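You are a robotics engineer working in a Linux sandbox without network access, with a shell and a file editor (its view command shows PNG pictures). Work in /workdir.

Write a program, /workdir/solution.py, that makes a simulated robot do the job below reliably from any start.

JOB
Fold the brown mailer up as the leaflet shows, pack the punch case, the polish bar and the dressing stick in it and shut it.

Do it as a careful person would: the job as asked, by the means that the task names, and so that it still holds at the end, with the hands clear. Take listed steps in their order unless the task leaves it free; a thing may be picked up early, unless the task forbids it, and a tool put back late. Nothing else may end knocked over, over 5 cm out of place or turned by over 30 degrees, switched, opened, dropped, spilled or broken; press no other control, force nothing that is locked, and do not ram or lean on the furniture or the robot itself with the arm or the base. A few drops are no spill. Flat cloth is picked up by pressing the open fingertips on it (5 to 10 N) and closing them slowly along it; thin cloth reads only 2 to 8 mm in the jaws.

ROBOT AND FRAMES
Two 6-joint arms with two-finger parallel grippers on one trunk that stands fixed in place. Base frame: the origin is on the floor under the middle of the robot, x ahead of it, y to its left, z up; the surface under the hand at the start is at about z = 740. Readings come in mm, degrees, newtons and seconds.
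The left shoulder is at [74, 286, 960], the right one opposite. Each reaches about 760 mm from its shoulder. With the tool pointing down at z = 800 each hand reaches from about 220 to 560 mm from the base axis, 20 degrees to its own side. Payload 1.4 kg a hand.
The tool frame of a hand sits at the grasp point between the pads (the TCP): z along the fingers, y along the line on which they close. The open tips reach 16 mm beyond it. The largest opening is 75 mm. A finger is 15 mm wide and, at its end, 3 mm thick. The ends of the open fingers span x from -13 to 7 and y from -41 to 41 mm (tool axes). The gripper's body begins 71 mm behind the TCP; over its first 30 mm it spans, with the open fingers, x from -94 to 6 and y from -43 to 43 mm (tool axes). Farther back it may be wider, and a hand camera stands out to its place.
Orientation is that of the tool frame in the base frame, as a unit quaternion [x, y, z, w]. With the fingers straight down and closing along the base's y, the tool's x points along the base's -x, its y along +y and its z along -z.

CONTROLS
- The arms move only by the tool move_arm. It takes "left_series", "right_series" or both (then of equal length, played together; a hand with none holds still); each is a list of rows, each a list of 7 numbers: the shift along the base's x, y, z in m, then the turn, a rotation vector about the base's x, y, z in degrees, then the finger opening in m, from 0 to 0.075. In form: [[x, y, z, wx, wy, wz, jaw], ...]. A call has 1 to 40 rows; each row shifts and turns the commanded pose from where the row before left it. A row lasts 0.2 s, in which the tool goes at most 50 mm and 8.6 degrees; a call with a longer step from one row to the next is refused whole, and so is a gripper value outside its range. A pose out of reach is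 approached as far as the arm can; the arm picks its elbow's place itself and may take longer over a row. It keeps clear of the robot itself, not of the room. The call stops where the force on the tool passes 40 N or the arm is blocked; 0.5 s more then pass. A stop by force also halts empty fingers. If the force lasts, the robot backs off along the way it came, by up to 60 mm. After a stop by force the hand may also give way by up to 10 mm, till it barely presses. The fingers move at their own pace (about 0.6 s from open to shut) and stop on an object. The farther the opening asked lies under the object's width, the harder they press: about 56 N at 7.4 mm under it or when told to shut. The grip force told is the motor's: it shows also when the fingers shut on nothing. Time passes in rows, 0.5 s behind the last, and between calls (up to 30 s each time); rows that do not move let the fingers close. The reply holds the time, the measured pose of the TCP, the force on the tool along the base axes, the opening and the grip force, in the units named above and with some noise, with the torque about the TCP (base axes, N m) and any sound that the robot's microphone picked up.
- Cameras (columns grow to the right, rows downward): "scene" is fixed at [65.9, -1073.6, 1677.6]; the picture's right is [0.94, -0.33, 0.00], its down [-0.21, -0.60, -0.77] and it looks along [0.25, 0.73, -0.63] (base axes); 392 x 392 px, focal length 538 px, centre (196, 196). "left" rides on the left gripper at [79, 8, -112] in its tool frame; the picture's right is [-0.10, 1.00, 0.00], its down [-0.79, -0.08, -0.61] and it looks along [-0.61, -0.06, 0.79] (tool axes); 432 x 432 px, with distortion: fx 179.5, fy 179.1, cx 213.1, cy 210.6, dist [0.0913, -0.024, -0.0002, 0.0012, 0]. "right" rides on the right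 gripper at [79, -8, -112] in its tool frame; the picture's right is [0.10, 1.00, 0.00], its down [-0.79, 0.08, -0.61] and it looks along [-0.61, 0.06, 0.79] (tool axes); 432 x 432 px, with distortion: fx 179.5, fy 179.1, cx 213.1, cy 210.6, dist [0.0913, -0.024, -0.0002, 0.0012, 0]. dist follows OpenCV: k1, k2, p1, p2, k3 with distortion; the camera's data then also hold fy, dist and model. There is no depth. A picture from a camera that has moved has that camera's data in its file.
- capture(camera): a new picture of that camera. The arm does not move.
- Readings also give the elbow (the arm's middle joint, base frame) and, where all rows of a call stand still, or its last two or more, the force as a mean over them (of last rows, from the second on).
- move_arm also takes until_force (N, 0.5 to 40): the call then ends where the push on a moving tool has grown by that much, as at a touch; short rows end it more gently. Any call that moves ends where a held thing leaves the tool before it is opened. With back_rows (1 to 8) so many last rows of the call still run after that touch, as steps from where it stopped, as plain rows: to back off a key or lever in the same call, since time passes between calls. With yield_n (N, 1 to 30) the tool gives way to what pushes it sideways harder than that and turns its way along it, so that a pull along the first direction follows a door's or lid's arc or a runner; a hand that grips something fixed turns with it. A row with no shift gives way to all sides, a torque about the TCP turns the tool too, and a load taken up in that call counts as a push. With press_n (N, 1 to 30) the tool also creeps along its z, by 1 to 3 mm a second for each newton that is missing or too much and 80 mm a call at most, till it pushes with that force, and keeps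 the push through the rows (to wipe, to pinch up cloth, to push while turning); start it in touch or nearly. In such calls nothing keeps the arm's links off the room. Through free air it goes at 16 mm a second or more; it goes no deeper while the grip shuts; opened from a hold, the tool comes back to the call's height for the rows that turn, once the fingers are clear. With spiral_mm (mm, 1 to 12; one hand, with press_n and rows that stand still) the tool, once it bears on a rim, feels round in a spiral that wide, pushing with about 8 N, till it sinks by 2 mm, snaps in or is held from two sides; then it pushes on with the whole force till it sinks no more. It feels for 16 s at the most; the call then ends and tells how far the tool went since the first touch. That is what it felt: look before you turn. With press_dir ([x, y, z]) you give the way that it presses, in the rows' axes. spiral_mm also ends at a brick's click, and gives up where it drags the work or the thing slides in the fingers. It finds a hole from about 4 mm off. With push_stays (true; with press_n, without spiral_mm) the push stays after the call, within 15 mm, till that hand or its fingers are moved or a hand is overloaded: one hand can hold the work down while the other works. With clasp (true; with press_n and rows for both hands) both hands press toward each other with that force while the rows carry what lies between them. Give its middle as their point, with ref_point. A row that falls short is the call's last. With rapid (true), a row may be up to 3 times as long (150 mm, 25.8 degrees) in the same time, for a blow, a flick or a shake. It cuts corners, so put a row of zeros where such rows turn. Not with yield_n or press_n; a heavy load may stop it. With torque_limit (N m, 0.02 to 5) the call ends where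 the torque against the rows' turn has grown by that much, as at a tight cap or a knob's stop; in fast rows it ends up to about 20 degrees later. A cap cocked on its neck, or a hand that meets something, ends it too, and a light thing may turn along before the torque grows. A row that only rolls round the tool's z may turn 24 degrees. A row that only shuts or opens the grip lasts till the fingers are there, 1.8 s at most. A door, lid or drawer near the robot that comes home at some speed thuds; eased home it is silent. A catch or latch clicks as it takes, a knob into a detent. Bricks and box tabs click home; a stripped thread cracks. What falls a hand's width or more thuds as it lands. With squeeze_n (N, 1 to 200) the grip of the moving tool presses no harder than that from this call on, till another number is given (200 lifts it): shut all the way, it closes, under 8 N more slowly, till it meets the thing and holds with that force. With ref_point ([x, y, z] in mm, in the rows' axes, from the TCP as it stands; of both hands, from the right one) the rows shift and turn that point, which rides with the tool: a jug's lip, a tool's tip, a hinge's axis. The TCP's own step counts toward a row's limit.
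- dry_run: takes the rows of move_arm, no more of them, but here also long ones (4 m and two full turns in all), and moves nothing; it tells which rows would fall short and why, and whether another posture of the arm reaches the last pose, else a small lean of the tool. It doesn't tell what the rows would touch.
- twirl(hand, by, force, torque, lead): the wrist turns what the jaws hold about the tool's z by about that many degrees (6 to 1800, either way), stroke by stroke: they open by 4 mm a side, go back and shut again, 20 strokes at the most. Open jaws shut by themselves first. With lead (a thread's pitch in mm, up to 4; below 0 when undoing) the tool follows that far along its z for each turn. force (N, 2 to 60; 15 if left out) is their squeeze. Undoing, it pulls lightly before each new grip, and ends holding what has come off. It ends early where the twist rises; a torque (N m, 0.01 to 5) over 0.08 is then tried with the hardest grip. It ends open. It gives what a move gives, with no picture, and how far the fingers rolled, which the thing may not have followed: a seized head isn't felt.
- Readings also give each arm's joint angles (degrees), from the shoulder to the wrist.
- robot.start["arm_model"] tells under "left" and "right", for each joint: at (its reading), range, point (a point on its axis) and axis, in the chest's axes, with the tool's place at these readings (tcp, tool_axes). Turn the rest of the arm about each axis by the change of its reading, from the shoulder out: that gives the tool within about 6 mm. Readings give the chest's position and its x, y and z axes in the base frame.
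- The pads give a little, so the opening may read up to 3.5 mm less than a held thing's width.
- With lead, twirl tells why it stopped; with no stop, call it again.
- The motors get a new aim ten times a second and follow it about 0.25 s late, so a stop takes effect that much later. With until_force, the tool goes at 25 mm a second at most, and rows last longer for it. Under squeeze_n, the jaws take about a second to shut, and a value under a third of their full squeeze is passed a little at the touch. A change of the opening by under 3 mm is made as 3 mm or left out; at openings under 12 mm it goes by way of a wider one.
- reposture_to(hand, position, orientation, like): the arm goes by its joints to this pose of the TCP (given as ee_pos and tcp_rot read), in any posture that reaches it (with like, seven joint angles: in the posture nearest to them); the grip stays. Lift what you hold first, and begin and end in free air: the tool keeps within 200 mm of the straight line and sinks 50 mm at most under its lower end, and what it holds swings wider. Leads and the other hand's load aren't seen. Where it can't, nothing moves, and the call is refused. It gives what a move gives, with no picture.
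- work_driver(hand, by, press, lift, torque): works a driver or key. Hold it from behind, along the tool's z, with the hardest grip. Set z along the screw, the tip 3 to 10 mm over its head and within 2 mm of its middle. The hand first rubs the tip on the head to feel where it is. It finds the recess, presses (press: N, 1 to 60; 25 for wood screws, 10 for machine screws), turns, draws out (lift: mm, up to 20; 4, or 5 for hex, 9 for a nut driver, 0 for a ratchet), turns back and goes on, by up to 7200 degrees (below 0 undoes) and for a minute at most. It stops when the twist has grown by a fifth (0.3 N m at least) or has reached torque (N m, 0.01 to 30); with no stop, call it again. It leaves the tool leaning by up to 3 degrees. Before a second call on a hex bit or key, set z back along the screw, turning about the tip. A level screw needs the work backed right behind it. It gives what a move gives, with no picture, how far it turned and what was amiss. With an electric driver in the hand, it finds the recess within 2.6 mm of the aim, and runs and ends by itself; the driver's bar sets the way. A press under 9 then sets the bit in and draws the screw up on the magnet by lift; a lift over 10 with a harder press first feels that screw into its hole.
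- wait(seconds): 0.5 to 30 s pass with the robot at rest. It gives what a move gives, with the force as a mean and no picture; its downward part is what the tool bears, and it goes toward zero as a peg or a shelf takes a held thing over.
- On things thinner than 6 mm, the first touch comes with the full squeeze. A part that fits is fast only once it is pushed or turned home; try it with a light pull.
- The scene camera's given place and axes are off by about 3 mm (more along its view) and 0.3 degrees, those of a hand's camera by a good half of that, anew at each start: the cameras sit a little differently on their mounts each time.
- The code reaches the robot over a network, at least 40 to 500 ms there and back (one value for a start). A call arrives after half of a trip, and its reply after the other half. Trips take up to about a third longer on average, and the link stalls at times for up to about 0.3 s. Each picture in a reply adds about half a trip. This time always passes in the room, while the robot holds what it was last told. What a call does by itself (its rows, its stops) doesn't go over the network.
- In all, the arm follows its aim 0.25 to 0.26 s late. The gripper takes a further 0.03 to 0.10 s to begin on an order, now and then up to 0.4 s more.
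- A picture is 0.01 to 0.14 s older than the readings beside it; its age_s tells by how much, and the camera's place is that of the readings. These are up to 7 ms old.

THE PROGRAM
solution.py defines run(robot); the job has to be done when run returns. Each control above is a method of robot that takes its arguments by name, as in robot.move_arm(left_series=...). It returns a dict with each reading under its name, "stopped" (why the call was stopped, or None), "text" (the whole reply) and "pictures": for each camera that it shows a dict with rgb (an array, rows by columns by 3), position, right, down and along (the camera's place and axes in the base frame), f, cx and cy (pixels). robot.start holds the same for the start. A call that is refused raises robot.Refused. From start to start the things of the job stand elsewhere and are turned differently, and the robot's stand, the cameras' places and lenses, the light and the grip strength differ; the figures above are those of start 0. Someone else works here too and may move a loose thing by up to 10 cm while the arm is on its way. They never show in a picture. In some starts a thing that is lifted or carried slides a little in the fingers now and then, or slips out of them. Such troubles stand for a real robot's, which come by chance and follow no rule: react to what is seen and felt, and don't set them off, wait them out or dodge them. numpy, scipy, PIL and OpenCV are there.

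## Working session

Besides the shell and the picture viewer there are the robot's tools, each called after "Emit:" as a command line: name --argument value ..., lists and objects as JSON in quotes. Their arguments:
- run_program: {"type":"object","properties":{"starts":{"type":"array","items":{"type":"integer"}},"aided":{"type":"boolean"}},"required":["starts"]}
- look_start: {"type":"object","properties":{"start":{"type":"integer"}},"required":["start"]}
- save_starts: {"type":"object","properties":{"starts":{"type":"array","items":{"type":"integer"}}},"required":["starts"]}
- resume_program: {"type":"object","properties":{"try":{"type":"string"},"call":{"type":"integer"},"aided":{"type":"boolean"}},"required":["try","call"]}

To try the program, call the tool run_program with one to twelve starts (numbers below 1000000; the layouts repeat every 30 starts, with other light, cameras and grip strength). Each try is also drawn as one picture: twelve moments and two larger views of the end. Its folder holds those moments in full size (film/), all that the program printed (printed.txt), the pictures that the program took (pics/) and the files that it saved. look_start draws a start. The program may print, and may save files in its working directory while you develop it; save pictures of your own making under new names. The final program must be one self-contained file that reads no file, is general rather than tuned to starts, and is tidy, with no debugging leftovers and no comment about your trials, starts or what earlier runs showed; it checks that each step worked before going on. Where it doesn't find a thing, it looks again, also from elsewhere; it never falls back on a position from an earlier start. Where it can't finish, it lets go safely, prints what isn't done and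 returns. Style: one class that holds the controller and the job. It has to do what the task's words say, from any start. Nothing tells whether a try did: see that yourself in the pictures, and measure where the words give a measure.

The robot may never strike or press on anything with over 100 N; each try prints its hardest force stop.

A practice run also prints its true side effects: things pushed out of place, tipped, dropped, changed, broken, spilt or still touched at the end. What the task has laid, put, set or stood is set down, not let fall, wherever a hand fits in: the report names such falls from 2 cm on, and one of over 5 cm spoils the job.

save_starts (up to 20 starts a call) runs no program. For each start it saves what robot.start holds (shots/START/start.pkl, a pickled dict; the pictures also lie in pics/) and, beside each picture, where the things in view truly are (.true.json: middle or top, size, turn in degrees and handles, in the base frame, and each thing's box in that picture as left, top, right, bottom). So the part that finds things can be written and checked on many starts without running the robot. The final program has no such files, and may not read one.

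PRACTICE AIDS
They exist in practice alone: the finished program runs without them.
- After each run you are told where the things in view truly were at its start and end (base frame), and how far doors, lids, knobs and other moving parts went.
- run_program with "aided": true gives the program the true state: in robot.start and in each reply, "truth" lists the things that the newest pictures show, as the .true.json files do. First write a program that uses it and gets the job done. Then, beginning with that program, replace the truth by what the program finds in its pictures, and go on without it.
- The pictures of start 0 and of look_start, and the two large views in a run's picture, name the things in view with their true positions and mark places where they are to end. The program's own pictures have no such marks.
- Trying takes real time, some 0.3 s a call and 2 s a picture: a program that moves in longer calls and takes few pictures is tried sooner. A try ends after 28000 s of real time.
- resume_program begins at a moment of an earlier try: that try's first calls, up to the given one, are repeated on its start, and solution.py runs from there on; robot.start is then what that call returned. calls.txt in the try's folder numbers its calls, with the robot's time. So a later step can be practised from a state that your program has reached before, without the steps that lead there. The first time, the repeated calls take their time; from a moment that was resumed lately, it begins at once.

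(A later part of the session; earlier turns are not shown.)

View /workdir/v/all0.png

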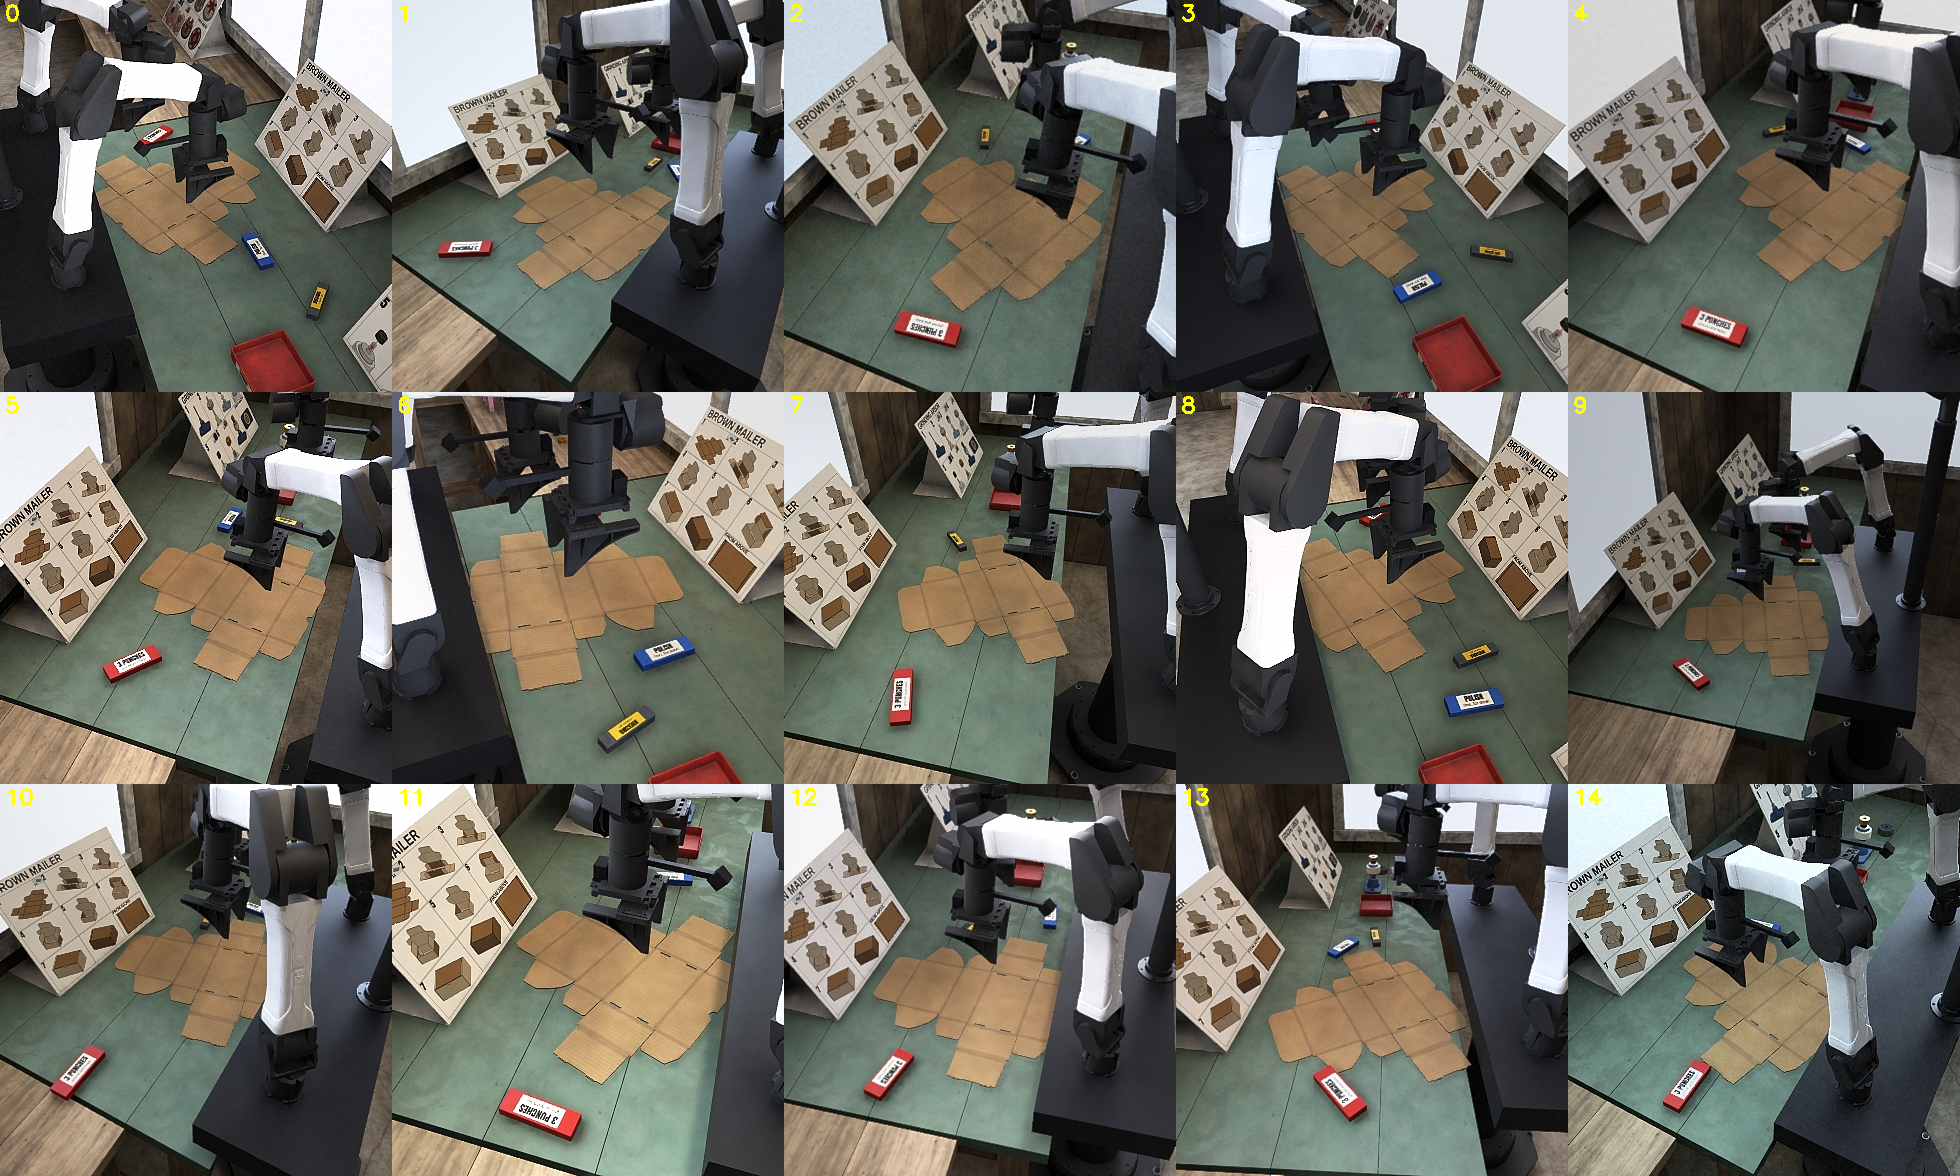

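View /workdir/v/all1.png

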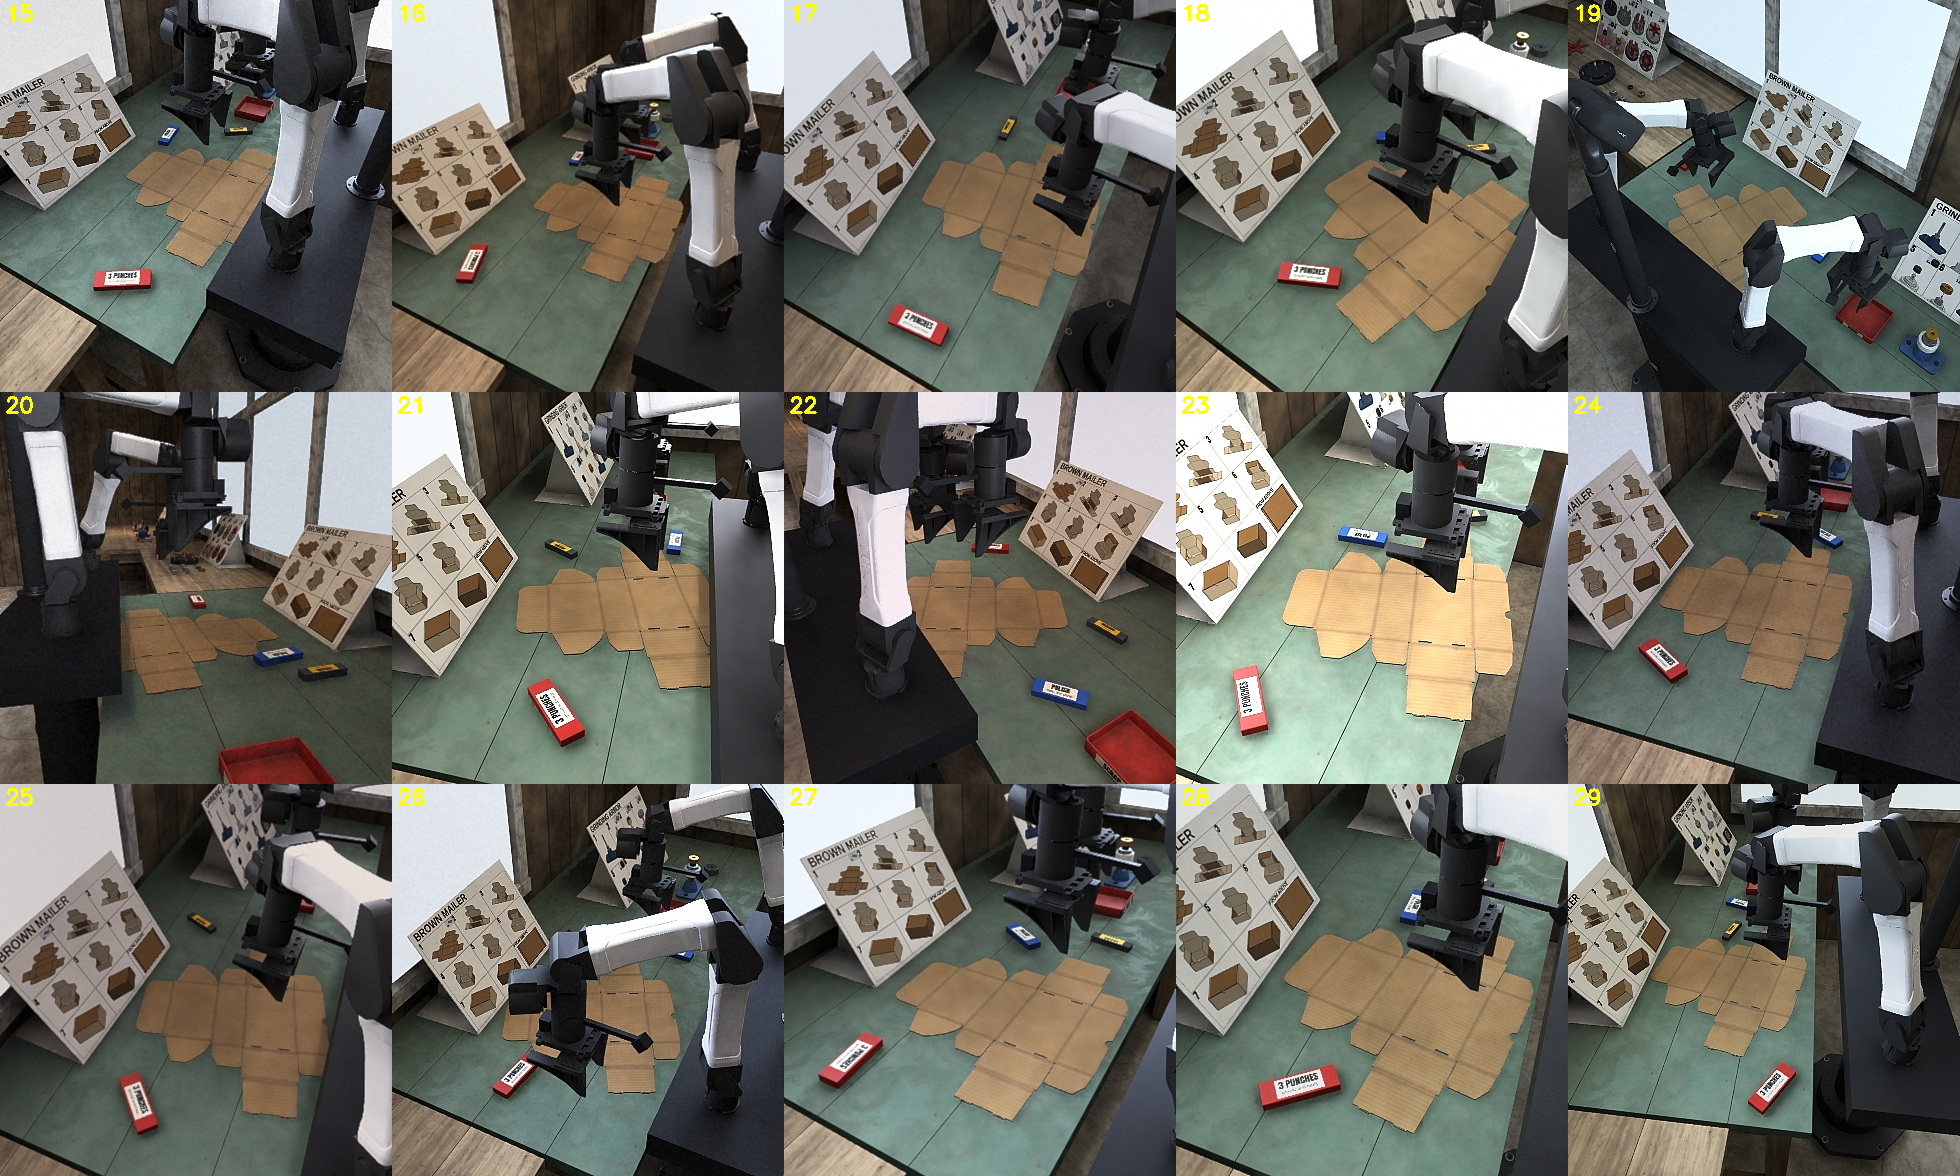

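```bash
cd /workdir; cat > solution.py <<'EOF'
import numpy as np, json
from scipy.spatial.transform import Rotation as Rot
def run(robot):
    st=robot.start
    print(json.dumps(st.get('truth'))[:300])
    cur={h:(np.array(st[h+'_ee_pos']),Rot.from_quat(st[h+'_tcp_rot'])) for h in ('left','right')}
    D=Rot.from_quat([0,1,0,0])
    def go(h,p,R,jaw=0.075):
        p0,R0=cur[h]; d=np.array(p)-p0; w=(R*R0.inv()).as_rotvec(degrees=True)
        n=int(max(1,np.ceil(np.linalg.norm(d)/35),np.ceil(np.linalg.norm(w)/7)))
        r=robot.move_arm(**{h+'_series':[list(d/n/1000)+list(w/n)+[jaw]]*n})
        cur[h]=(np.array(p),R)
        print(h,p,'->',r['text'], list(r['pictures']))
        return r
    go('left',[300,300,1000],D)
    go('right',[450,-100,1000],D)
    go('right',[560,-20,1050],Rot.from_euler('y',-30,degrees=True)*D)
    r=robot.capture(camera='right'); print(r.keys())
    go('right',[620,-20,1000],Rot.from_euler('y',-20,degrees=True)*D)
    r=robot.capture(camera='right')
    go('right',[450,-20,1000],Rot.from_euler('y',20,degrees=True)*D)
    r=robot.capture(camera='right')
    r=robot.capture(camera='scene')
    print(robot.dry_run(right_series=[[0.5,0,0,0,0,0,0.07]]))
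EOF
```

```text
(no output)
```

Emit:
run_program --starts '[0]' --aided true

```text
start 0: the program ran to its end; ended at 7 s after 10 calls; force stops 0; side effects: none; picture: runs/003_start0/film.png
truly, at the start (base frame, mm): brown mailer middle [332.0, -8.0, 741.0], turned -69.0 degrees; punch case middle [407.0, 297.0, 748.0], turned 33.0 degrees; brown mailer inside top [336.0, -7.0, 743.0], turned -69.0 degrees; polish bar middle [504.0, -263.0, 748.0], turned 91.0 degrees; dressing stick middle [567.0, -447.0, 748.0], turned 46.0 degrees; brown mailer right wall top middle [394.0, -171.0, 741.0], turned to 0.0 degrees (shut 90.0, open 0.0); brown mailer right inner wall middle [408.0, -208.0, 741.0], turned to 0.0 degrees (shut 90.0, open 0.0); brown mailer right front ear middle [287.0, -155.0, 741.0], turned to -0.0 degrees (shut 90.0, open 0.0); brown mailer right outer wall middle [380.0, -134.0, 741.0], turned to -0.0 degrees (shut 90.0, open 0.0); brown mailer left outer wall middle [284.0, 118.0, 741.0], turned to -0.0 degrees (shut 90.0, open 0.0); brown mailer left front ear middle [201.0, 72.0, 741.0], turned to -0.0 degrees (shut 90.0, open 0.0); brown mailer front wall middle [243.0, -42.0, 741.0], turned to -0.0 degrees (shut 90.0, open 0.0); brown mailer left wall top middle [269.0, 155.0, 741.0], turned to 0.0 degrees (shut 90.0, open 0.0); brown mailer right back ear middle [463.0, -88.0, 741.0], turned to 0.0 degrees (shut 90.0, open 0.0); brown mailer left back ear middle [376.0, 139.0, 741.0], turned to 0.0 degrees (shut 90.0, open 0.0); brown mailer left inner wall middle [255.0, 192.0, 741.0], turned to 0.0 degrees (shut 90.0, open 0.0)
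truly, at the end (base frame, mm): brown mailer middle [332.0, -8.0, 741.0], turned -69.0 degrees; punch case middle [407.0, 297.0, 748.0], turned 33.0 degrees; brown mailer inside top [336.0, -7.0, 743.0], turned -69.0 degrees; polish bar middle [504.0, -263.0, 748.0], turned 91.0 degrees; dressing stick middle [567.0, -447.0, 748.0], turned 46.0 degrees; brown mailer right back ear middle [463.0, -88.0, 741.0], turned to 0.0 degrees (shut 90.0, open 0.0); brown mailer left inner wall middle [255.0, 192.0, 741.0], turned to 0.0 degrees (shut 90.0, open 0.0); brown mailer right lid wing middle [549.0, -47.0, 741.0], turned to 0.0 degrees (shut 90.0, open 0.0); brown mailer left wall top middle [269.0, 155.0, 741.0], turned to 0.0 degrees (shut 90.0, open 0.0); brown mailer back wall middle [421.0, 26.0, 741.0], turned to -0.0 degrees (shut 90.0, open 0.0); brown mailer right outer wall middle [380.0, -134.0, 741.0], turned to -0.0 degrees (shut 90.0, open 0.0); brown mailer lid middle [509.0, 60.0, 741.0], turned to -0.0 degrees (shut 90.0, open 0.0); brown mailer right wall top middle [394.0, -171.0, 741.0], turned to 0.0 degrees (shut 90.0, open 0.0); brown mailer left back ear middle [376.0, 139.0, 741.0], turned to 0.0 degrees (shut 90.0, open 0.0); brown mailer left outer wall middle [284.0, 118.0, 741.0], turned to -0.0 degrees (shut 90.0, open 0.0); brown mailer right inner wall middle [408.0, -208.0, 741.0], turned to 0.0 degrees (shut 90.0, open 0.0)
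truly, parts that move: brown mailer right wall top turns from 90 (shut) to 0 (open) degrees: 0 at the start, 0 to 0 on the way, 0 at the end; brown mailer right inner wall turns from 90 (shut) to 0 (open) degrees: 0 at the start, 0 to 0 on the way, 0 at the end; brown mailer right front ear turns from 90 (shut) to 0 (open) degrees: -0 at the start, -0 to -0 on the way, -0 at the end; brown mailer right outer wall turns from 90 (shut) to 0 (open) degrees: -0 at the start, -0 to -0 on the way, -0 at the end; brown mailer left outer wall turns from 90 (shut) to 0 (open) degrees: -0 at the start, -0 to -0 on the way, -0 at the end; brown mailer left front ear turns from 90 (shut) to 0 (open) degrees: -0 at the start, -0 to -0 on the way, -0 at the end; brown mailer front wall turns from 90 (shut) to 0 (open) degrees: -0 at the start, -0 to -0 on the way, -0 at the end; brown mailer left wall top turns from 90 (shut) to 0 (open) degrees: 0 at the start, 0 to 0 on the way, 0 at the end
.0, 36.0, 17.0], 'yaw': 91.0, 'tilt': 0, 'foot_top_z': [740.0, 757.0]}, {'name': 'dressing stick', 'centre': [567.0, -447.0, 748.0], 'size': [100.0, 25.0, 17.0], 'yaw': 46.0, 'tilt': 0, 'foot_top_z': [740.0, 757.0]}, {'name': 'brown mailer right back ear', 'centre': [463.0, -88.0, 741.0], 'handles': [[467.0, -108.0, 741.0]], 'moves': 'turns', 'axis': [-0.93, -0.36, 0.0], 'pivot': [456.0, -62.0, 741.0], 'now': 0.0, 'shut_open': [90.0, 0.0]}, {'name': 'brown mailer left inner wall', 'centre': [255.0, 192.0, 741.0], 'handles': [[245.0, 218.0, 741.0]], 'moves': 'turns', 'axis': [0.93, 0.36, 0.0], 'pivot': [268.0, 158.0, 741.0], 'now': 0.0, 'shut_open': [90.0, 0.0]}, {'name': 'brown mailer right lid wing', 'centre': [549.0, -47.0, 741.0], 'handles': [[570.0, -70.0, 741.0]], 'moves': 'turns', 'axis':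 [-0.93, -0.36, 0.0], 'pivot': [538.0, -22.0, 741.0], 'now': 0.0, 'shut_open': [90.0, 0.0]}, {'name': 'brown mailer left wall top', 'centre': [269.0, 155.0, 741.0], 'moves': 'turns', 'axis': [0.93, 0.36, 0.0], 'pivot': [271.0, 152.0, 741.0], 'now': 0.0, 'shut_open': [90.0, 0.0]}, {'name': 'brown mailer back wall', 'centre': [421.0, 26.0, 741.0], 'moves': 'turns', 'axis': [0.36, -0.93, 0.0], 'pivot': [387.0, 13.0, 741.0], 'now': -0.0, 'shut_open': [90.0, 0.0]}, {'name': 'brown mailer right outer wall', 'centre': [380.0, -134.0, 741.0], 'moves': 'turns', 'axis': [-0.93, -0.36, 0.0], 'pivot': [367.0, -100.0, 741.0], 'now': -0.0, 'shut_open': [90.0, 0.0]}, {'name': 'brown mailer lid', 'centre': [509.0, 60.0, 741.0], 'moves': 'turns', 'axis': [0.36, -0.93, 0.0], 'pivot': [455.0, 39.0, 741.0], 'now': -0.0, 'shut_open': [90.0, 0.0]}, {'name': 'brown mailer right wall top', 'centre': [394.0, -171.0, 741.0], 'moves': 'turns', 'axis': [-0.93, -0.36, 0.0], 'pivot': [393.0, -168.0, 741.0], 'now': 0.0, 'shut_open': [90.0, 0.0]}, {'name': 'brown mailer left back ear', 'centre': [376.0, 139.0, 741.0], 'handles': [[365.0, 157.0, 741.0]], 'moves': 'turns', 'axis': [0.93, 0.36, 0.0], 'pivot': [388.0, 115.0, 741.0], 'now': 0.0, 'shut_open': [90.0, 0.0]}, {'name': 'brown mailer left outer wall', 'centre': [284.0, 118.0, 741.0], 'moves': 'turns', 'axis': [0.93, 0.36, 0.0], 'pivot': [297.0, 84.0, 741.0], 'now': -0.0, 'shut_open': [90.0, 0.0]}, {'name': 'brown mailer right inner wall', 'centre': [408.0, -208.0, 741.0], 'handles': [[418.0, -234.0, 741.0]], 'moves': 'turns', 'axis': [-0.93, -0.36, 0.0], 'pivot': [395.0, -174.0, 741.0], 'now': 0.0, 'shut_open': [90.0, 0.0]}], 'pictures': {}}
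```

```bash
cd /workdir; ls -R runs/003_start0 | head -50; cat runs/003_start0/calls.txt; cut -c1-400 runs/003_start0/printed.txt | head -90
```

```text
runs/003_start0:
calls.txt
film
film.png
pics
printed.txt
solution.py

runs/003_start0/film:
00_0s.png
01_0s.png
02_5s.png
03_5s.png
04_5s.png
05_5s.png
06_7s.png
07_7s.png
08_7s.png
09_7s.png
10_7s.png
11_7s.png

runs/003_start0/pics:
000_left.json
000_left.png
000_right.json
000_right.png
000_scene.json
000_scene.png
005_right.json
005_right.png
007_right.json
007_right.png
009_right.json
009_right.png
010_scene.json
010_scene.png
1 2.2 s move_arm
2 3.5 s move_arm
3 5.1 s move_arm
4 5.2 s capture
5 6.0 s move_arm
6 6.0 s capture
7 6.8 s move_arm
8 6.9 s capture
9 7.0 s capture
10 7.1 s dry_run
[{"name": "brown mailer", "centre": [332.0, -8.0, 741.0], "size": [196.0, 118.0, 3.0], "yaw": -69.0, "tilt": 0, "foot_top_z": [740.0, 743.0]}, {"name": "punch case", "centre": [407.0, 297.0, 748.0], "size": [125.0, 42.0, 17.0], "yaw": 33.0, "tilt": 0, "foot_top_z": [740.0, 757.0]}, {"name": "brown m
left [300, 300, 1000] -> time: 2.2
left_ee_pos: [298.8, 299.7, 996.9]
left_tcp_rot: [-0.001, 1.0, 0.004, 0.003]
left_force: [-0.4, -0.7, 0.0]
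left_moment: [0.06, 0.02, 0.04]
left_gripper_width: 74.9
left_gripper_force: 0.1
left_joint angles: [0.3, 2.1, 0.0, 98.5, 79.1, 90.5, 0.4]
left_elbow: [90.0, 300.2, 1223.9]
right_ee_pos: [336.2, -206.4, 951.4]
right_tcp_rot: [0.0, 1.0, 0.003, 0.001]
right_force: [-0.8, 0.2, -0.8]
right_moment: [-0.02, 0.03, -0.02]
right_gripper_width: 74.9
right_gripper_force: 0.1
right_joint angles: [16.1, 13.6, 0.0, 95.8, 70.5, 89.7, 16.1]
right_elbow: [139.1, -276.9, 1217.0]
left joints allow a turn about the tool's z of: [120.0, -120.0]
chest position: [-0.1, 0.0, 960.1]
chest axes: [[1.0, 0.0, 0.0], [0.0, 1.0, 0.0], [0.0, 0.0, 1.0]] []
right [450, -100, 1000] -> time: 3.5
left_ee_pos: [299.0, 300.5, 997.2]
left_tcp_rot: [-0.001, 1.0, 0.005, 0.003]
left_force: [-1.0, 0.1, -0.2]
left_moment: [0.1, -0.05, 0.03]
left_gripper_width: 74.9
left_gripper_force: 0.0
left_joint angles: [0.2, 2.1, 0.0, 98.5, 79.1, 90.6, 0.3]
left_elbow: [90.0, 300.2, 1223.9]
right_ee_pos: [412.2, -136.7, 981.9]
right_tcp_rot: [-0.001, 1.0, 0.004, 0.003]
right_force: [-0.6, -1.1, -0.7]
right_moment: [0.01, -0.04, 0.04]
right_gripper_width: 74.9
right_gripper_force: 0.0
right_joint angles: [22.3, 37.2, 0.0, 54.7, 87.7, 89.6, 22.2]
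right_elbow: [226.0, -232.1, 1170.0]
right hand out of reach, approached as far as the arm can: row 4 (row 4: joint 4 at its end (1 is at the shoulder); short by 24.0 mm and 0.0 degrees)
right joints allow a turn about the tool's z of: [90.0, -140.0]
chest position: [-0.1, 0.0, 960.1]
chest axes: [[1.0, 0.0, 0.0], [0.0, 1.0, 0.0], [0.0, 0.0, 1.0]] []
right [560, -20, 1050] -> time: 5.1
left_ee_pos: [299.0, 300.4, 997.2]
left_tcp_rot: [-0.001, 1.0, 0.004, 0.003]
left_force: [0.0, -0.6, -0.4]
left_moment: [0.09, -0.03, 0.05]
left_gripper_width: 74.9
left_gripper_force: 0.0
left_joint angles: [0.2, 2.1, 0.0, 98.5, 79.1, 90.6, 0.3]
left_elbow: [90.0, 300.2, 1223.9]
right_ee_pos: [500.3, -71.2, 1026.5]
right_tcp_rot: [0.001, 0.975, 0.009, 0.222]
right_force: [-2.8, -3.3, -1.2]
right_moment: [0.09, -0.21, 0.06]
right_gripper_width: 74.9
right_gripper_force: 0.0
right_joint angles: [29.0, 51.9, 0.0, 17.9, 87.0, 101.3, 26.8]
right_elbow: [259.0, -190.1, 1122.8]
right hand out of reach, approached as far as the arm can: row 5 (row 5: joint 4 at its end (1 is at the shoulder); short by 30.0 mm and 6.0 degrees)
right joints allow a turn about the tool's z of: [90.0, 0.0]
chest position: [-0.1, 0.0, 960.1]
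chest axes: [[1.0, 0.0, 0.0], [0.0, 1.0, 0.0], [0.0, 0.0, 1.0]] []
dict_keys(['stopped', 'text', 'taken', 'truth', 'pictures'])
right [620, -20, 1000] -> time: 6.0
left_ee_pos: [299.0, 300.4, 997.2]
left_tcp_rot: [-0.001, 1.0, 0.004, 0.003]
left_force: [-1.2, -0.8, -1.1]
left_moment: [0.09, -0.01, 0.01]
left_gripper_width: 74.9
left_gripper_force: 0.1
left_joint angles: [0.2, 2.1, 0.0, 98.5, 79.1, 90.5, 0.3]
left_elbow: [90.0, 300.2, 1223.9]
right_ee_pos: [500.5, -72.1, 1025.7]
right_tcp_rot: [0.001, 0.976, 0.008, 0.22]
right_force: [-0.1, -0.2, 1.1]
right_moment: [0.05, -0.05, 0.02]
right_gripper_width: 74.9
right_gripper_force: 0.2
right_joint angles: [28.9, 51.8, 0.0, 18.4, 86.8, 101.2, 26.7]
right_elbow: [259.0, -190.1, 1122.8]
right hand out of reach, approached as far as the arm can: row 1 (row 1: joint 4 at its end (1 is at the shoulder); short by 23.0 mm and 3.0 degrees)
right joints allow a turn about the tool's z of: [90.0, 0.0]
chest position: [-0.1, 0.0, 960.1]
chest axes: [[1.0, 0.0, 0.0], [0.0, 1.0, 0.0], [0.0, 0.0, 1.0]] []
right [450, -20, 1000] -> time: 6.8
left_ee_pos: [299.0, 300.4, 997.2]
left_tcp_rot: [-0.001, 1.0, 0.004, 0.003]
left_force: [-0.5, -1.0, 0.3]
left_moment: [0.08, 0.0, -0.03]
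```

```bash
cd /workdir; python3 -c "
import cv2,numpy as np
ims=[cv2.imread(f'runs/003_start0/pics/00{s}_right.png')[::-1,::-1] for s in (5,9)]
cv2.imwrite('v/a.png',cv2.resize(np.hstack(ims),None,fx=2,fy=2,interpolation=cv2.INTER_CUBIC))
"
```

```text
(no output)
```

View /workdir/v/a.png

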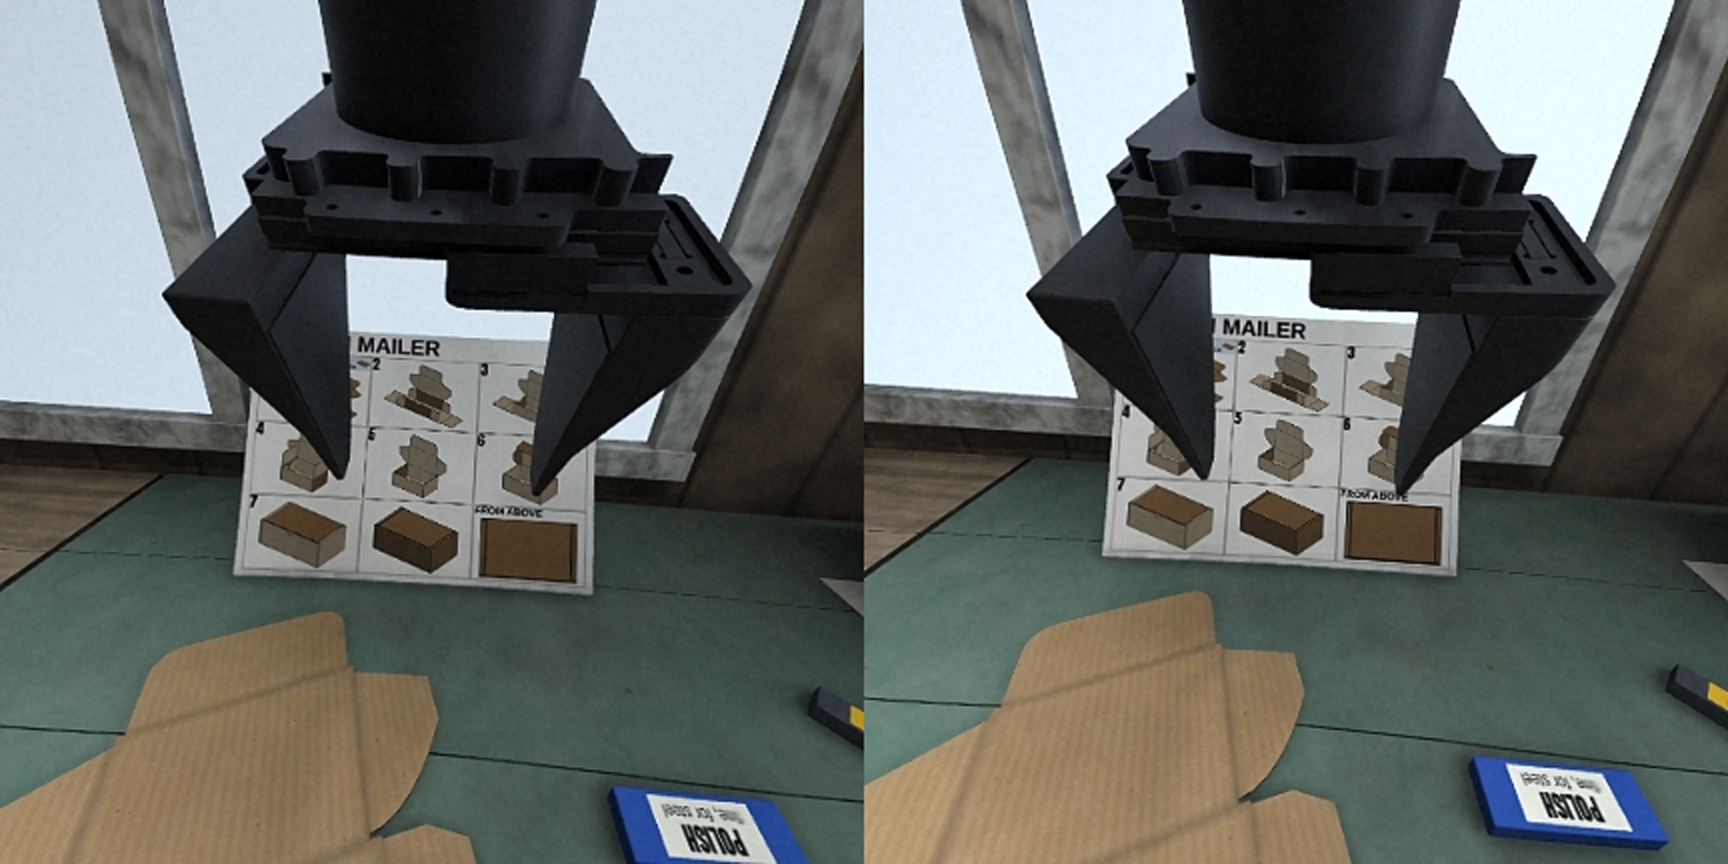

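```bash
cd /workdir; cat > kin0.py <<'EOF'
import pickle, numpy as np
from scipy.spatial.transform import Rotation as Rot
np.set_printoptions(precision=2,suppress=True,linewidth=200)
def fk(m,q):
    R=np.eye(3); t=np.zeros(3); pts=[]; axs=[]
    for i in range(7):
        a=np.array(m['axis'][i]); p=np.array(m['point'][i])
        pts.append(R@p+t); axs.append(R@a)
        if not a.any(): continue
        Ri=Rot.from_rotvec(a/np.linalg.norm(a)*np.radians(q[i]-m['at'][i])).as_matrix()
        t=R@(p-Ri@p)+t; R=R@Ri
    return R@np.array(m['tcp'])+t, R@np.array(m['tool_axes']).T, np.array(pts), np.array(axs)
for s in (0,1,19):
  d=pickle.load(open(f'shots/{s}/start.pkl','rb'))
  print(d['chest position'],d['chest axes'])
  for h in ('left','right'):
    m=d['arm_model'][h]
    p,R,pts,axs=fk(m,[0,0,0,90,90,90,0])
    print(h,p,R.T.ravel()); print(np.hstack([pts,axs]))
EOF
python3 kin0.py; python3 -c "
import pickle
for s in range(30):
    d=pickle.load(open(f'/workdir/shots/{s}/start.pkl','rb'))
    p=d['pictures']
    print(s,d['left_ee_pos'],d['right_ee_pos'],d['left_tcp_rot'],d['right_tcp_rot'],p['scene']['position'],round(p['scene']['f']),p['left']['f'],p['left']['dist'][:2],p['left']['rgb'].shape[0],p['scene']['rgb'].shape[0])
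"
```

```text
[-0.1, 0.0, 960.1] [[1.0, 0.0, 0.0], [0.0, 1.0, 0.0], [0.0, 0.0, 1.0]]
left [281.02 299.94  83.68] [-1.  0.  0.  0.  1. -0. -0.  0. -1.]
[[ 60.   300.   -40.9    0.     0.    -1.  ]
 [ 80.01 299.98   0.     0.     1.     0.  ]
 [ 80.01 299.98   0.     0.     0.     0.  ]
 [ 79.96 299.96 264.     0.     1.    -0.  ]
 [325.03 299.99 323.95   0.     1.    -0.  ]
 [364.53 300.02 249.96   1.    -0.    -0.  ]
 [325.   300.02 214.65   0.    -0.     1.  ]]
right [ 280.96 -300.     83.69] [-1.  0. -0.  0.  1. -0.  0. -0. -1.]
[[  60.   -300.    -40.9     0.      0.      1.  ]
 [  80.   -299.97    0.      0.      1.      0.  ]
 [  80.   -299.97    0.      0.      0.      0.  ]
 [  79.98 -299.93  263.98    0.      1.      0.  ]
 [ 324.96 -299.99  324.06    0.      1.     -0.  ]
 [ 364.45 -300.04  250.07   -1.      0.     -0.  ]
 [ 324.96 -300.03  214.76    0.     -0.     -1.  ]]
[-0.0, -0.2, 960.3] [[1.0, 0.0, 0.0], [0.0, 1.0, 0.0], [0.0, 0.0, 1.0]]
left [280.98 300.    83.66] [-1.  0. -0.  0.  1. -0. -0. -0. -1.]
[[ 60.   300.   -40.9    0.     0.    -1.  ]
 [ 79.97 299.94   0.     0.     1.     0.  ]
 [ 79.97 299.94   0.     0.     0.     0.  ]
 [ 79.96 299.97 264.     0.     1.    -0.  ]
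 [324.97 299.96 324.03   0.     1.    -0.  ]
 [364.54 299.94 249.96   1.    -0.    -0.  ]
 [324.99 299.94 214.73   0.     0.     1.  ]]
right [ 280.93 -300.03   83.7 ] [-1. -0.  0. -0.  1.  0. -0.  0. -1.]
[[  60.   -300.    -40.9     0.      0.      1.  ]
 [  80.01 -300.02    0.     -0.      1.      0.  ]
 [  80.01 -300.02    0.      0.      0.      0.  ]
 [  80.03 -300.01  263.98   -0.      1.     -0.  ]
 [ 325.07 -299.97  323.97   -0.      1.      0.  ]
 [ 364.53 -300.02  250.     -1.     -0.      0.  ]
 [ 325.   -300.04  214.67   -0.      0.     -1.  ]]
[0.0, -0.0, 959.9] [[1.0, 0.0004, 0.0], [-0.0004, 1.0, 0.0], [0.0, 0.0, 1.0]]
left [281.   299.96  83.71] [-1.  0.  0.  0.  1.  0. -0.  0. -1.]
[[ 60.   300.   -40.9    0.     0.    -1.  ]
 [ 80.03 299.95  -0.     0.     1.     0.  ]
 [ 80.03 299.95  -0.     0.     0.     0.  ]
 [ 80.02 300.   264.     0.     1.     0.  ]
 [325.03 299.95 323.95   0.     1.     0.  ]
 [364.46 300.01 250.04   1.    -0.    -0.  ]
 [324.97 300.01 214.74   0.    -0.     1.  ]]
right [ 280.97 -300.03   83.76] [-1. -0. -0. -0.  1. -0.  0. -0. -1.]
[[  60.   -300.    -40.9     0.      0.      1.  ]
 [  80.   -299.99    0.     -0.      1.      0.  ]
 [  80.   -299.99    0.      0.      0.      0.  ]
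 [  80.02 -300.    263.99   -0.      1.     -0.  ]
 [ 325.01 -299.97  324.01   -0.      1.      0.  ]
 [ 364.55 -300.    250.01   -1.     -0.     -0.  ]
 [ 325.   -299.93  214.7     0.     -0.     -1.  ]]
0 [268.8, 54.4, 989.6] [336.1, -206.3, 951.4] [0.001, 1.0, 0.001, 0.003] [-0.001, 1.0, 0.003, 0.001] [   65.9 -1073.6  1677.6] 538 179.5 [ 0.0913 -0.024 ] 432 392
1 [315.7, 234.7, 999.0] [266.6, -58.3, 951.2] [0.004, 1.0, -0.001, -0.001] [-0.002, 1.0, 0.0, 0.002] [ -14.9  762.7 1340. ] 334 179.5 [ 0.0913 -0.024 ] 432 392
2 [268.1, 49.2, 951.6] [341.7, -197.8, 951.5] [0.002, 1.0, -0.003, -0.001] [0.0, 1.0, 0.002, 0.001] [ 232.3  576.4 1479.9] 392 179.5 [ 0.0913 -0.024 ] 432 392
3 [268.4, 50.4, 951.8] [340.8, -199.5, 974.5] [0.001, 1.0, -0.003, 0.0] [0.0, 1.0, 0.004, 0.002] [ 139.  -750.9 1440.8] 360 179.5 [ 0.0913 -0.024 ] 432 392
4 [313.7, 112.0, 978.2] [322.2, -226.9, 993.2] [0.002, 1.0, -0.004, 0.001] [0.0, 1.0, 0.002, -0.001] [ 191.2  735.4 1478.1] 412 179.5 [ 0.0913 -0.024 ] 432 392
5 [319.8, 98.5, 951.3] [278.8, -184.1, 1018.5] [0.001, 1.0, 0.002, 0.002] [0.0, 1.0, 0.004, 0.002] [ 179.4  935.2 1687.2] 538 179.5 [ 0.0913 -0.024 ] 432 392
6 [272.6, 26.0, 951.8] [293.6, -263.1, 1003.4] [0.002, 1.0, -0.002, 0.004] [-0.001, 1.0, 0.003, 0.001] [ 139.8 -799.9 1389.1] 472 179.5 [ 0.0913 -0.024 ] 432 392
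7 [318.3, 102.4, 952.1] [351.1, -223.5, 996.9] [0.001, 1.0, -0.005, 0.004] [0.0, 1.0, 0.001, -0.006] [ 347.7  734.6 1455.1] 366 179.5 [ 0.0913 -0.024 ] 432 392
8 [357.6, 167.5, 951.2] [316.3, -104.2, 951.5] [0.001, 1.0, 0.002, 0.0] [-0.001, 1.0, 0.003, -0.001] [ 126.6 -658.1 1431.3] 396 179.5 [ 0.0913 -0.024 ] 432 392
9 [359.6, 162.4, 951.3] [314.5, -108.8, 951.5] [0.001, 1.0, -0.001, 0.0] [-0.001, 1.0, 0.003, -0.001] [  39.9 1354.5 1843. ] 538 179.5 [ 0.0913 -0.024 ] 432 392
10 [265.0, 62.9, 986.5] [350.1, -182.0, 951.1] [0.002, 1.0, -0.003, -0.001] [-0.001, 1.0, 0.004, 0.0] [  15.4  693.5 1445. ] 389 179.5 [ 0.0913 -0.024 ] 432 392
11 [307.3, 127.4, 951.6] [308.0, -129.8, 951.8] [0.002, 1.0, -0.003, -0.001] [0.0, 1.0, 0.003, 0.002] [ 224.2  729.6 1439.5] 485 179.5 [ 0.0913 -0.024 ] 432 392
12 [292.2, 158.4, 982.2] [313.5, -116.9, 991.1] [0.002, 1.0, 0.006, -0.005] [-0.001, 1.0, -0.001, 0.003] [ 122.5  978.1 1650.3] 538 179.5 [ 0.0913 -0.024 ] 432 392
13 [256.5, 97.0, 1015.0] [270.3, -456.6, 975.6] [0.001, 1.0, 0.002, 0.003] [0.002, 1.0, -0.004, 0.004] [ 353.8  764.6 1358.4] 364 179.5 [ 0.0913 -0.024 ] 432 392
14 [334.4, 210.6, 981.2] [260.8, -83.9, 1011.8] [0.001, 1.0, 0.002, 0.001] [-0.002, 1.0, 0.001, 0.003] [ -63.4  880.4 1749.2] 538 179.5 [ 0.0913 -0.024 ] 432 392
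15 [282.5, 177.7, 1020.0] [259.2, -83.7, 1007.2] [0.0, 1.0, -0.002, 0.0] [-0.002, 1.0, 0.004, -0.001] [  13.   744.3 1407.5] 341 179.5 [ 0.0913 -0.024 ] 432 392
16 [310.3, 120.7, 951.5] [358.7, -164.7, 951.5] [0.002, 1.0, -0.003, 0.0] [0.0, 1.0, 0.003, 0.001] [  92.3  743.7 1404.9] 341 179.5 [ 0.0913 -0.024 ] 432 392
17 [309.7, 122.4, 951.7] [375.7, -206.9, 951.1] [0.002, 1.0, -0.003, 0.0] [-0.001, 1.0, 0.002, 0.0] [ 303.7  591.6 1568.4] 385 179.5 [ 0.0913 -0.024 ] 432 392
18 [288.9, 167.9, 989.1] [323.7, -85.2, 951.4] [0.002, 1.0, 0.002, 0.002] [-0.002, 1.0, 0.003, 0.004] [ 131.4  603.9 1498.9] 426 179.5 [ 0.0913 -0.024 ] 432 392
19 [311.8, 129.7, 992.6] [263.3, -465.2, 1018.0] [0.005, 1.0, -0.002, 0.008] [0.001, 1.0, -0.008, 0.001] [-374.5 -771.4 2214. ] 538 179.5 [ 0.0913 -0.024 ] 432 392
20 [274.1, -3.9, 952.4] [272.8, -284.4, 1014.9] [0.002, 1.0, -0.002, 0.004] [-0.001, 1.0, 0.003, 0.001] [ 171.4 -938.5 1096.4] 350 179.5 [ 0.0913 -0.024 ] 432 392
21 [271.2, 36.0, 952.2] [290.4, -266.8, 951.4] [0.002, 1.0, -0.002, 0.003] [0.0, 1.0, 0.003, 0.001] [ 249.7  692.3 1324.5] 430 179.5 [ 0.0913 -0.024 ] 432 392
22 [270.4, 42.0, 951.8] [280.2, -181.7, 1020.1] [0.002, 1.0, -0.001, 0.003] [-0.001, 1.0, 0.003, 0.002] [ -20.1 -757.  1342.3] 373 179.5 [ 0.0913 -0.024 ] 432 392
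23 [295.5, 154.8, 973.0] [316.8, -102.8, 951.6] [0.0, 1.0, -0.003, -0.001] [-0.002, 1.0, 0.003, 0.0] [ 204.9  736.5 1480.1] 509 179.5 [ 0.0913 -0.024 ] 432 392
24 [263.2, 70.8, 995.6] [321.4, -229.5, 951.7] [0.002, 1.0, -0.004, -0.001] [-0.001, 1.0, 0.003, 0.003] [  83.8  945.1 1598. ] 538 179.5 [ 0.0913 -0.024 ] 432 392
25 [273.4, 16.1, 973.9] [286.0, -271.6, 983.9] [0.002, 1.0, -0.001, 0.003] [-0.001, 1.0, 0.002, 0.001] [ 233.5  567.2 1527.9] 416 179.5 [ 0.0913 -0.024 ] 432 392
26 [271.8, 447.5, 985.4] [357.7, -165.3, 951.5] [-0.002, 1.0, 0.008, 0.0] [-0.001, 1.0, 0.003, -0.001] [  -2.5 1011.7 1710.4] 538 179.5 [ 0.0913 -0.024 ] 432 392
27 [307.4, 127.7, 999.5] [379.5, -220.9, 951.1] [0.002, 1.0, -0.003, -0.001] [0.0, 1.0, 0.002, 0.0] [  89.5  767.5 1365.1] 502 179.5 [ 0.0913 -0.024 ] 432 392
28 [272.3, 26.4, 952.0] [312.1, -240.8, 982.0] [0.002, 1.0, -0.001, 0.004] [-0.001, 1.0, 0.002, 0.001] [ 230.3  577.  1448.4] 511 179.5 [ 0.0913 -0.024 ] 432 392
29 [317.9, 90.7, 951.3] [306.4, -129.8, 999.4] [0.002, 1.0, 0.003, -0.008] [-0.003, 1.0, 0.001, -0.002] [ 288.7  736.1 1487.3] 350 179.5 [ 0.0913 -0.024 ] 432 392
```

```bash
mkdir -p /workdir/dev && cd /workdir && cat > dev/base.py <<'EOF'
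import numpy as np, json, cv2
from scipy.spatial.transform import Rotation as Rot
np.set_printoptions(precision=1,suppress=True,linewidth=200)
DOWN=np.diag([-1.,1.,-1.])
SIDE={'left':1,'right':-1}
def rx(a): return Rot.from_euler('x',a,degrees=True).as_matrix()
def ry(a): return Rot.from_euler('y',a,degrees=True).as_matrix()
def rz(a): return Rot.from_euler('z',a,degrees=True).as_matrix()
LO=np.array([-148,-88,2,-88,2,-118.]); HI=np.array([173,118,175,88,178,118.])
def ik(h,p,R):
    s=SIDE[h]
    W=np.asarray(p,float)-44*R[:,0]-166.3*R[:,2]-[60,300*s,960]
    psi=np.degrees(np.arctan2(W[1],W[0]))
    phi,al,ga=Rot.from_matrix(rz(-psi)@R@DOWN).as_euler('YXZ',degrees=True)
    r=np.hypot(W[0],W[1])-20+74*np.sin(np.radians(phi)); z=W[2]+74*np.cos(np.radians(phi))
    d=np.hypot(r,z); L1,L2=264,252.24
    c=(d*d-L1*L1-L2*L2)/(2*L1*L2)
    if c>1: return None
    e=np.arccos(c)
    q2=np.degrees(np.arctan2(r,z)-np.arctan2(L2*np.sin(e),L1+L2*c))
    q3=np.degrees(e)+13.76
    return np.array([-s*psi,q2,q3,phi+180-q2-q3,90+s*al,s*ga])
def margin(h,p,R):
    q=ik(h,p,R)
    if q is None: return -99
    return min((q-LO).min(),(HI-q).min(),q[2]-20)
class Dev:
    def __init__(s,robot):
        s.r=robot; s.last=robot.start
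        s.cmd={h:s.pose(h) for h in SIDE}
        s.jaw={h:s.last[h+'_gripper_width'] for h in SIDE}
    def pose(s,h): return np.array(s.last[h+'_ee_pos'],float),Rot.from_quat(s.last[h+'_tcp_rot']).as_matrix()
    def rows(s,h,path,v,w,n=None):
        p0,R0=s.cmd[h]; out=[]; j=s.jaw[h]
        for wp in path:
            p,R=wp[:2]; p=p0 if p is None else np.array(p,float); R=R0 if R is None else R
            if len(wp)>2 and wp[2] is not None: j=wp[2]
            d=p-p0; rv=Rot.from_matrix(R@R0.T).as_rotvec(degrees=True)
            k=n or int(max(1,np.ceil(np.linalg.norm(d)/v),np.ceil(np.linalg.norm(rv)/w)))
            out+=[list(d/k/1000)+list(rv/k)+[min(j,75)/1000]]*k
            p0,R0=p,R
        s.cmd[h]=(p0,R0); s.jaw[h]=j
        return out
    def go(s,left=None,right=None,v=35,w=7,n=None,hold=0,quiet=False,**kw):
        ser={h:s.rows(h,pa if isinstance(pa,list) else [pa],v,w,n) for h,pa in (('left',left),('right',right)) if pa is not None}
        N=max(map(len,ser.values()))+hold
        for h in ser: ser[h]+=[[0]*6+[ser[h][-1][6]]]*(N-len(ser[h]))
        for i in range(0,N,40):
            s.last=s.r.move_arm(**{h+'_series':ser[h][i:i+40] for h in ser},**kw)
            extra=[l for l in s.last['text'].split('\n') if not l.startswith(('left_','right_','chest','time','left joints','right joints'))]
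            if s.last['stopped'] or any('out of reach' in l for l in extra):
                for h in ser: s.cmd[h]=s.pose(h)
                break
        if not quiet:
            for h in ser: s.show(h)
        if extra or s.last['stopped']: print('   !!',s.last['stopped'],extra)
        return s.last
    def show(s,h):
        p,R=s.pose(h); c,C=s.cmd[h]
        print(f"t{s.last['time']} {h} p{p} err{p-c} {Rot.from_matrix(R@C.T).as_rotvec(degrees=True)} F{s.last[h+'_force']} jaw {s.last[h+'_gripper_width']}")
    def snap(s,cam):
        r=s.r.capture(camera=cam); return r
    def angles(s,r=None):
        r=r or s.r.capture(camera='scene')
        T={t['name'].replace('brown mailer ',''):t for t in r.get('truth',[])}
        m=T.get('brown mailer')
        print('   >>',(m['centre'],m['yaw'],m['tilt']) if m else None,{''.join(w[0] for w in n.split()):t['now'] for n,t in sorted(T.items()) if 'now' in t and abs(t['now'])>0.5})
        return T
EOF
cat > mk.sh <<'EOF'
#!/bin/bash
cd /workdir; cat "$@" > solution.py; python3 -c "import ast;ast.parse(open('solution.py').read())"
EOF
chmod +x mk.sh
cat > dev/e1.py <<'EOF'
def run(robot):
    d=Dev(robot); import pickle; log=[]
    def shot(h):
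        r=d.snap(h); log.append((h,d.last,r))
    d.go(left=([250,350,1000],DOWN))
    for p,R in [([560,-20,1000],rz(30)@ry(-50)@DOWN),([680,20,1040],rz(25)@ry(-70)@DOWN),([700,60,1000],rz(25)@ry(-70)@DOWN),([700,-40,1000],rz(15)@ry(-70)@DOWN),([560,-20,1000],rz(30)@ry(-50)@DOWN)]:
        print(ik('right',p,R)); d.go(right=(p,R),hold=2); shot('right')
    for p,R in [([400,-100,950],rz(21)@DOWN),([380,0,900],rz(21)@DOWN),([420,-150,850],rz(21)@DOWN),([330,-130,850],rz(21)@DOWN),([300,-20,850],rz(21)@DOWN),([420,20,850],rz(21)@DOWN),([560,50,900],rz(21)@ry(-30)@DOWN),([650,90,900],rz(21)@ry(-40)@DOWN),([620,-20,900],rz(21)@ry(-30)@DOWN)]:
        print(ik('right',p,R)); d.go(right=(p,R),hold=2); shot('right')
    for i in range(3): d.go(right=(None,None))
    pickle.dump(log,open('log.pkl','wb'))
EOF
./mk.sh dev/base.py dev/e1.py; python3 -c "
exec(open('dev/base.py').read())
print(ik('left',[268.8, 54.4, 989.6],DOWN),ik('right',[500.3, -71.2, 1026.5],Rot.from_quat([0.001, 0.975, 0.009, 0.222]).as_matrix()))
for p,R in [([560,-20,1000],rz(30)@ry(-50)@DOWN),([680,20,1040],rz(25)@ry(-70)@DOWN),([700,60,1000],rz(25)@ry(-70)@DOWN),([700,-40,1000],rz(15)@ry(-70)@DOWN),([400,-100,950],rz(21)@DOWN),([380,0,900],rz(21)@DOWN),([420,-150,850],rz(21)@DOWN),([330,-130,850],rz(21)@DOWN),([300,-20,850],rz(21)@DOWN),([420,20,850],rz(21)@DOWN),([560,50,900],rz(21)@ry(-30)@DOWN),([650,90,900],rz(21)@ry(-40)@DOWN),([620,-20,900],rz(21)@ry(-30)@DOWN)]: print(ik('right',p,R))
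"
```

```text
[44.2 17.8 81.7 80.5 90.  44.2] [ 29.   51.5  18.8  86.4 101.2  26.8]
[29.1 33.4 68.7 28.  89.3 -0.6]
[27.9 57.4 32.3 20.3 92.7  1. ]
None
[23.9 52.4 50.7  7.1 98.4  3.1]
[29.5 39.2 58.6 82.1 90.   8.5]
[41.2 52.  47.7 80.3 90.  20.2]
[22.5 40.6 79.3 60.1 90.   1.5]
[ 30.8  25.6 103.4  51.   90.    9.8]
[46.5 34.9 88.9 56.2 90.  25.5]
None
None
None
None
```

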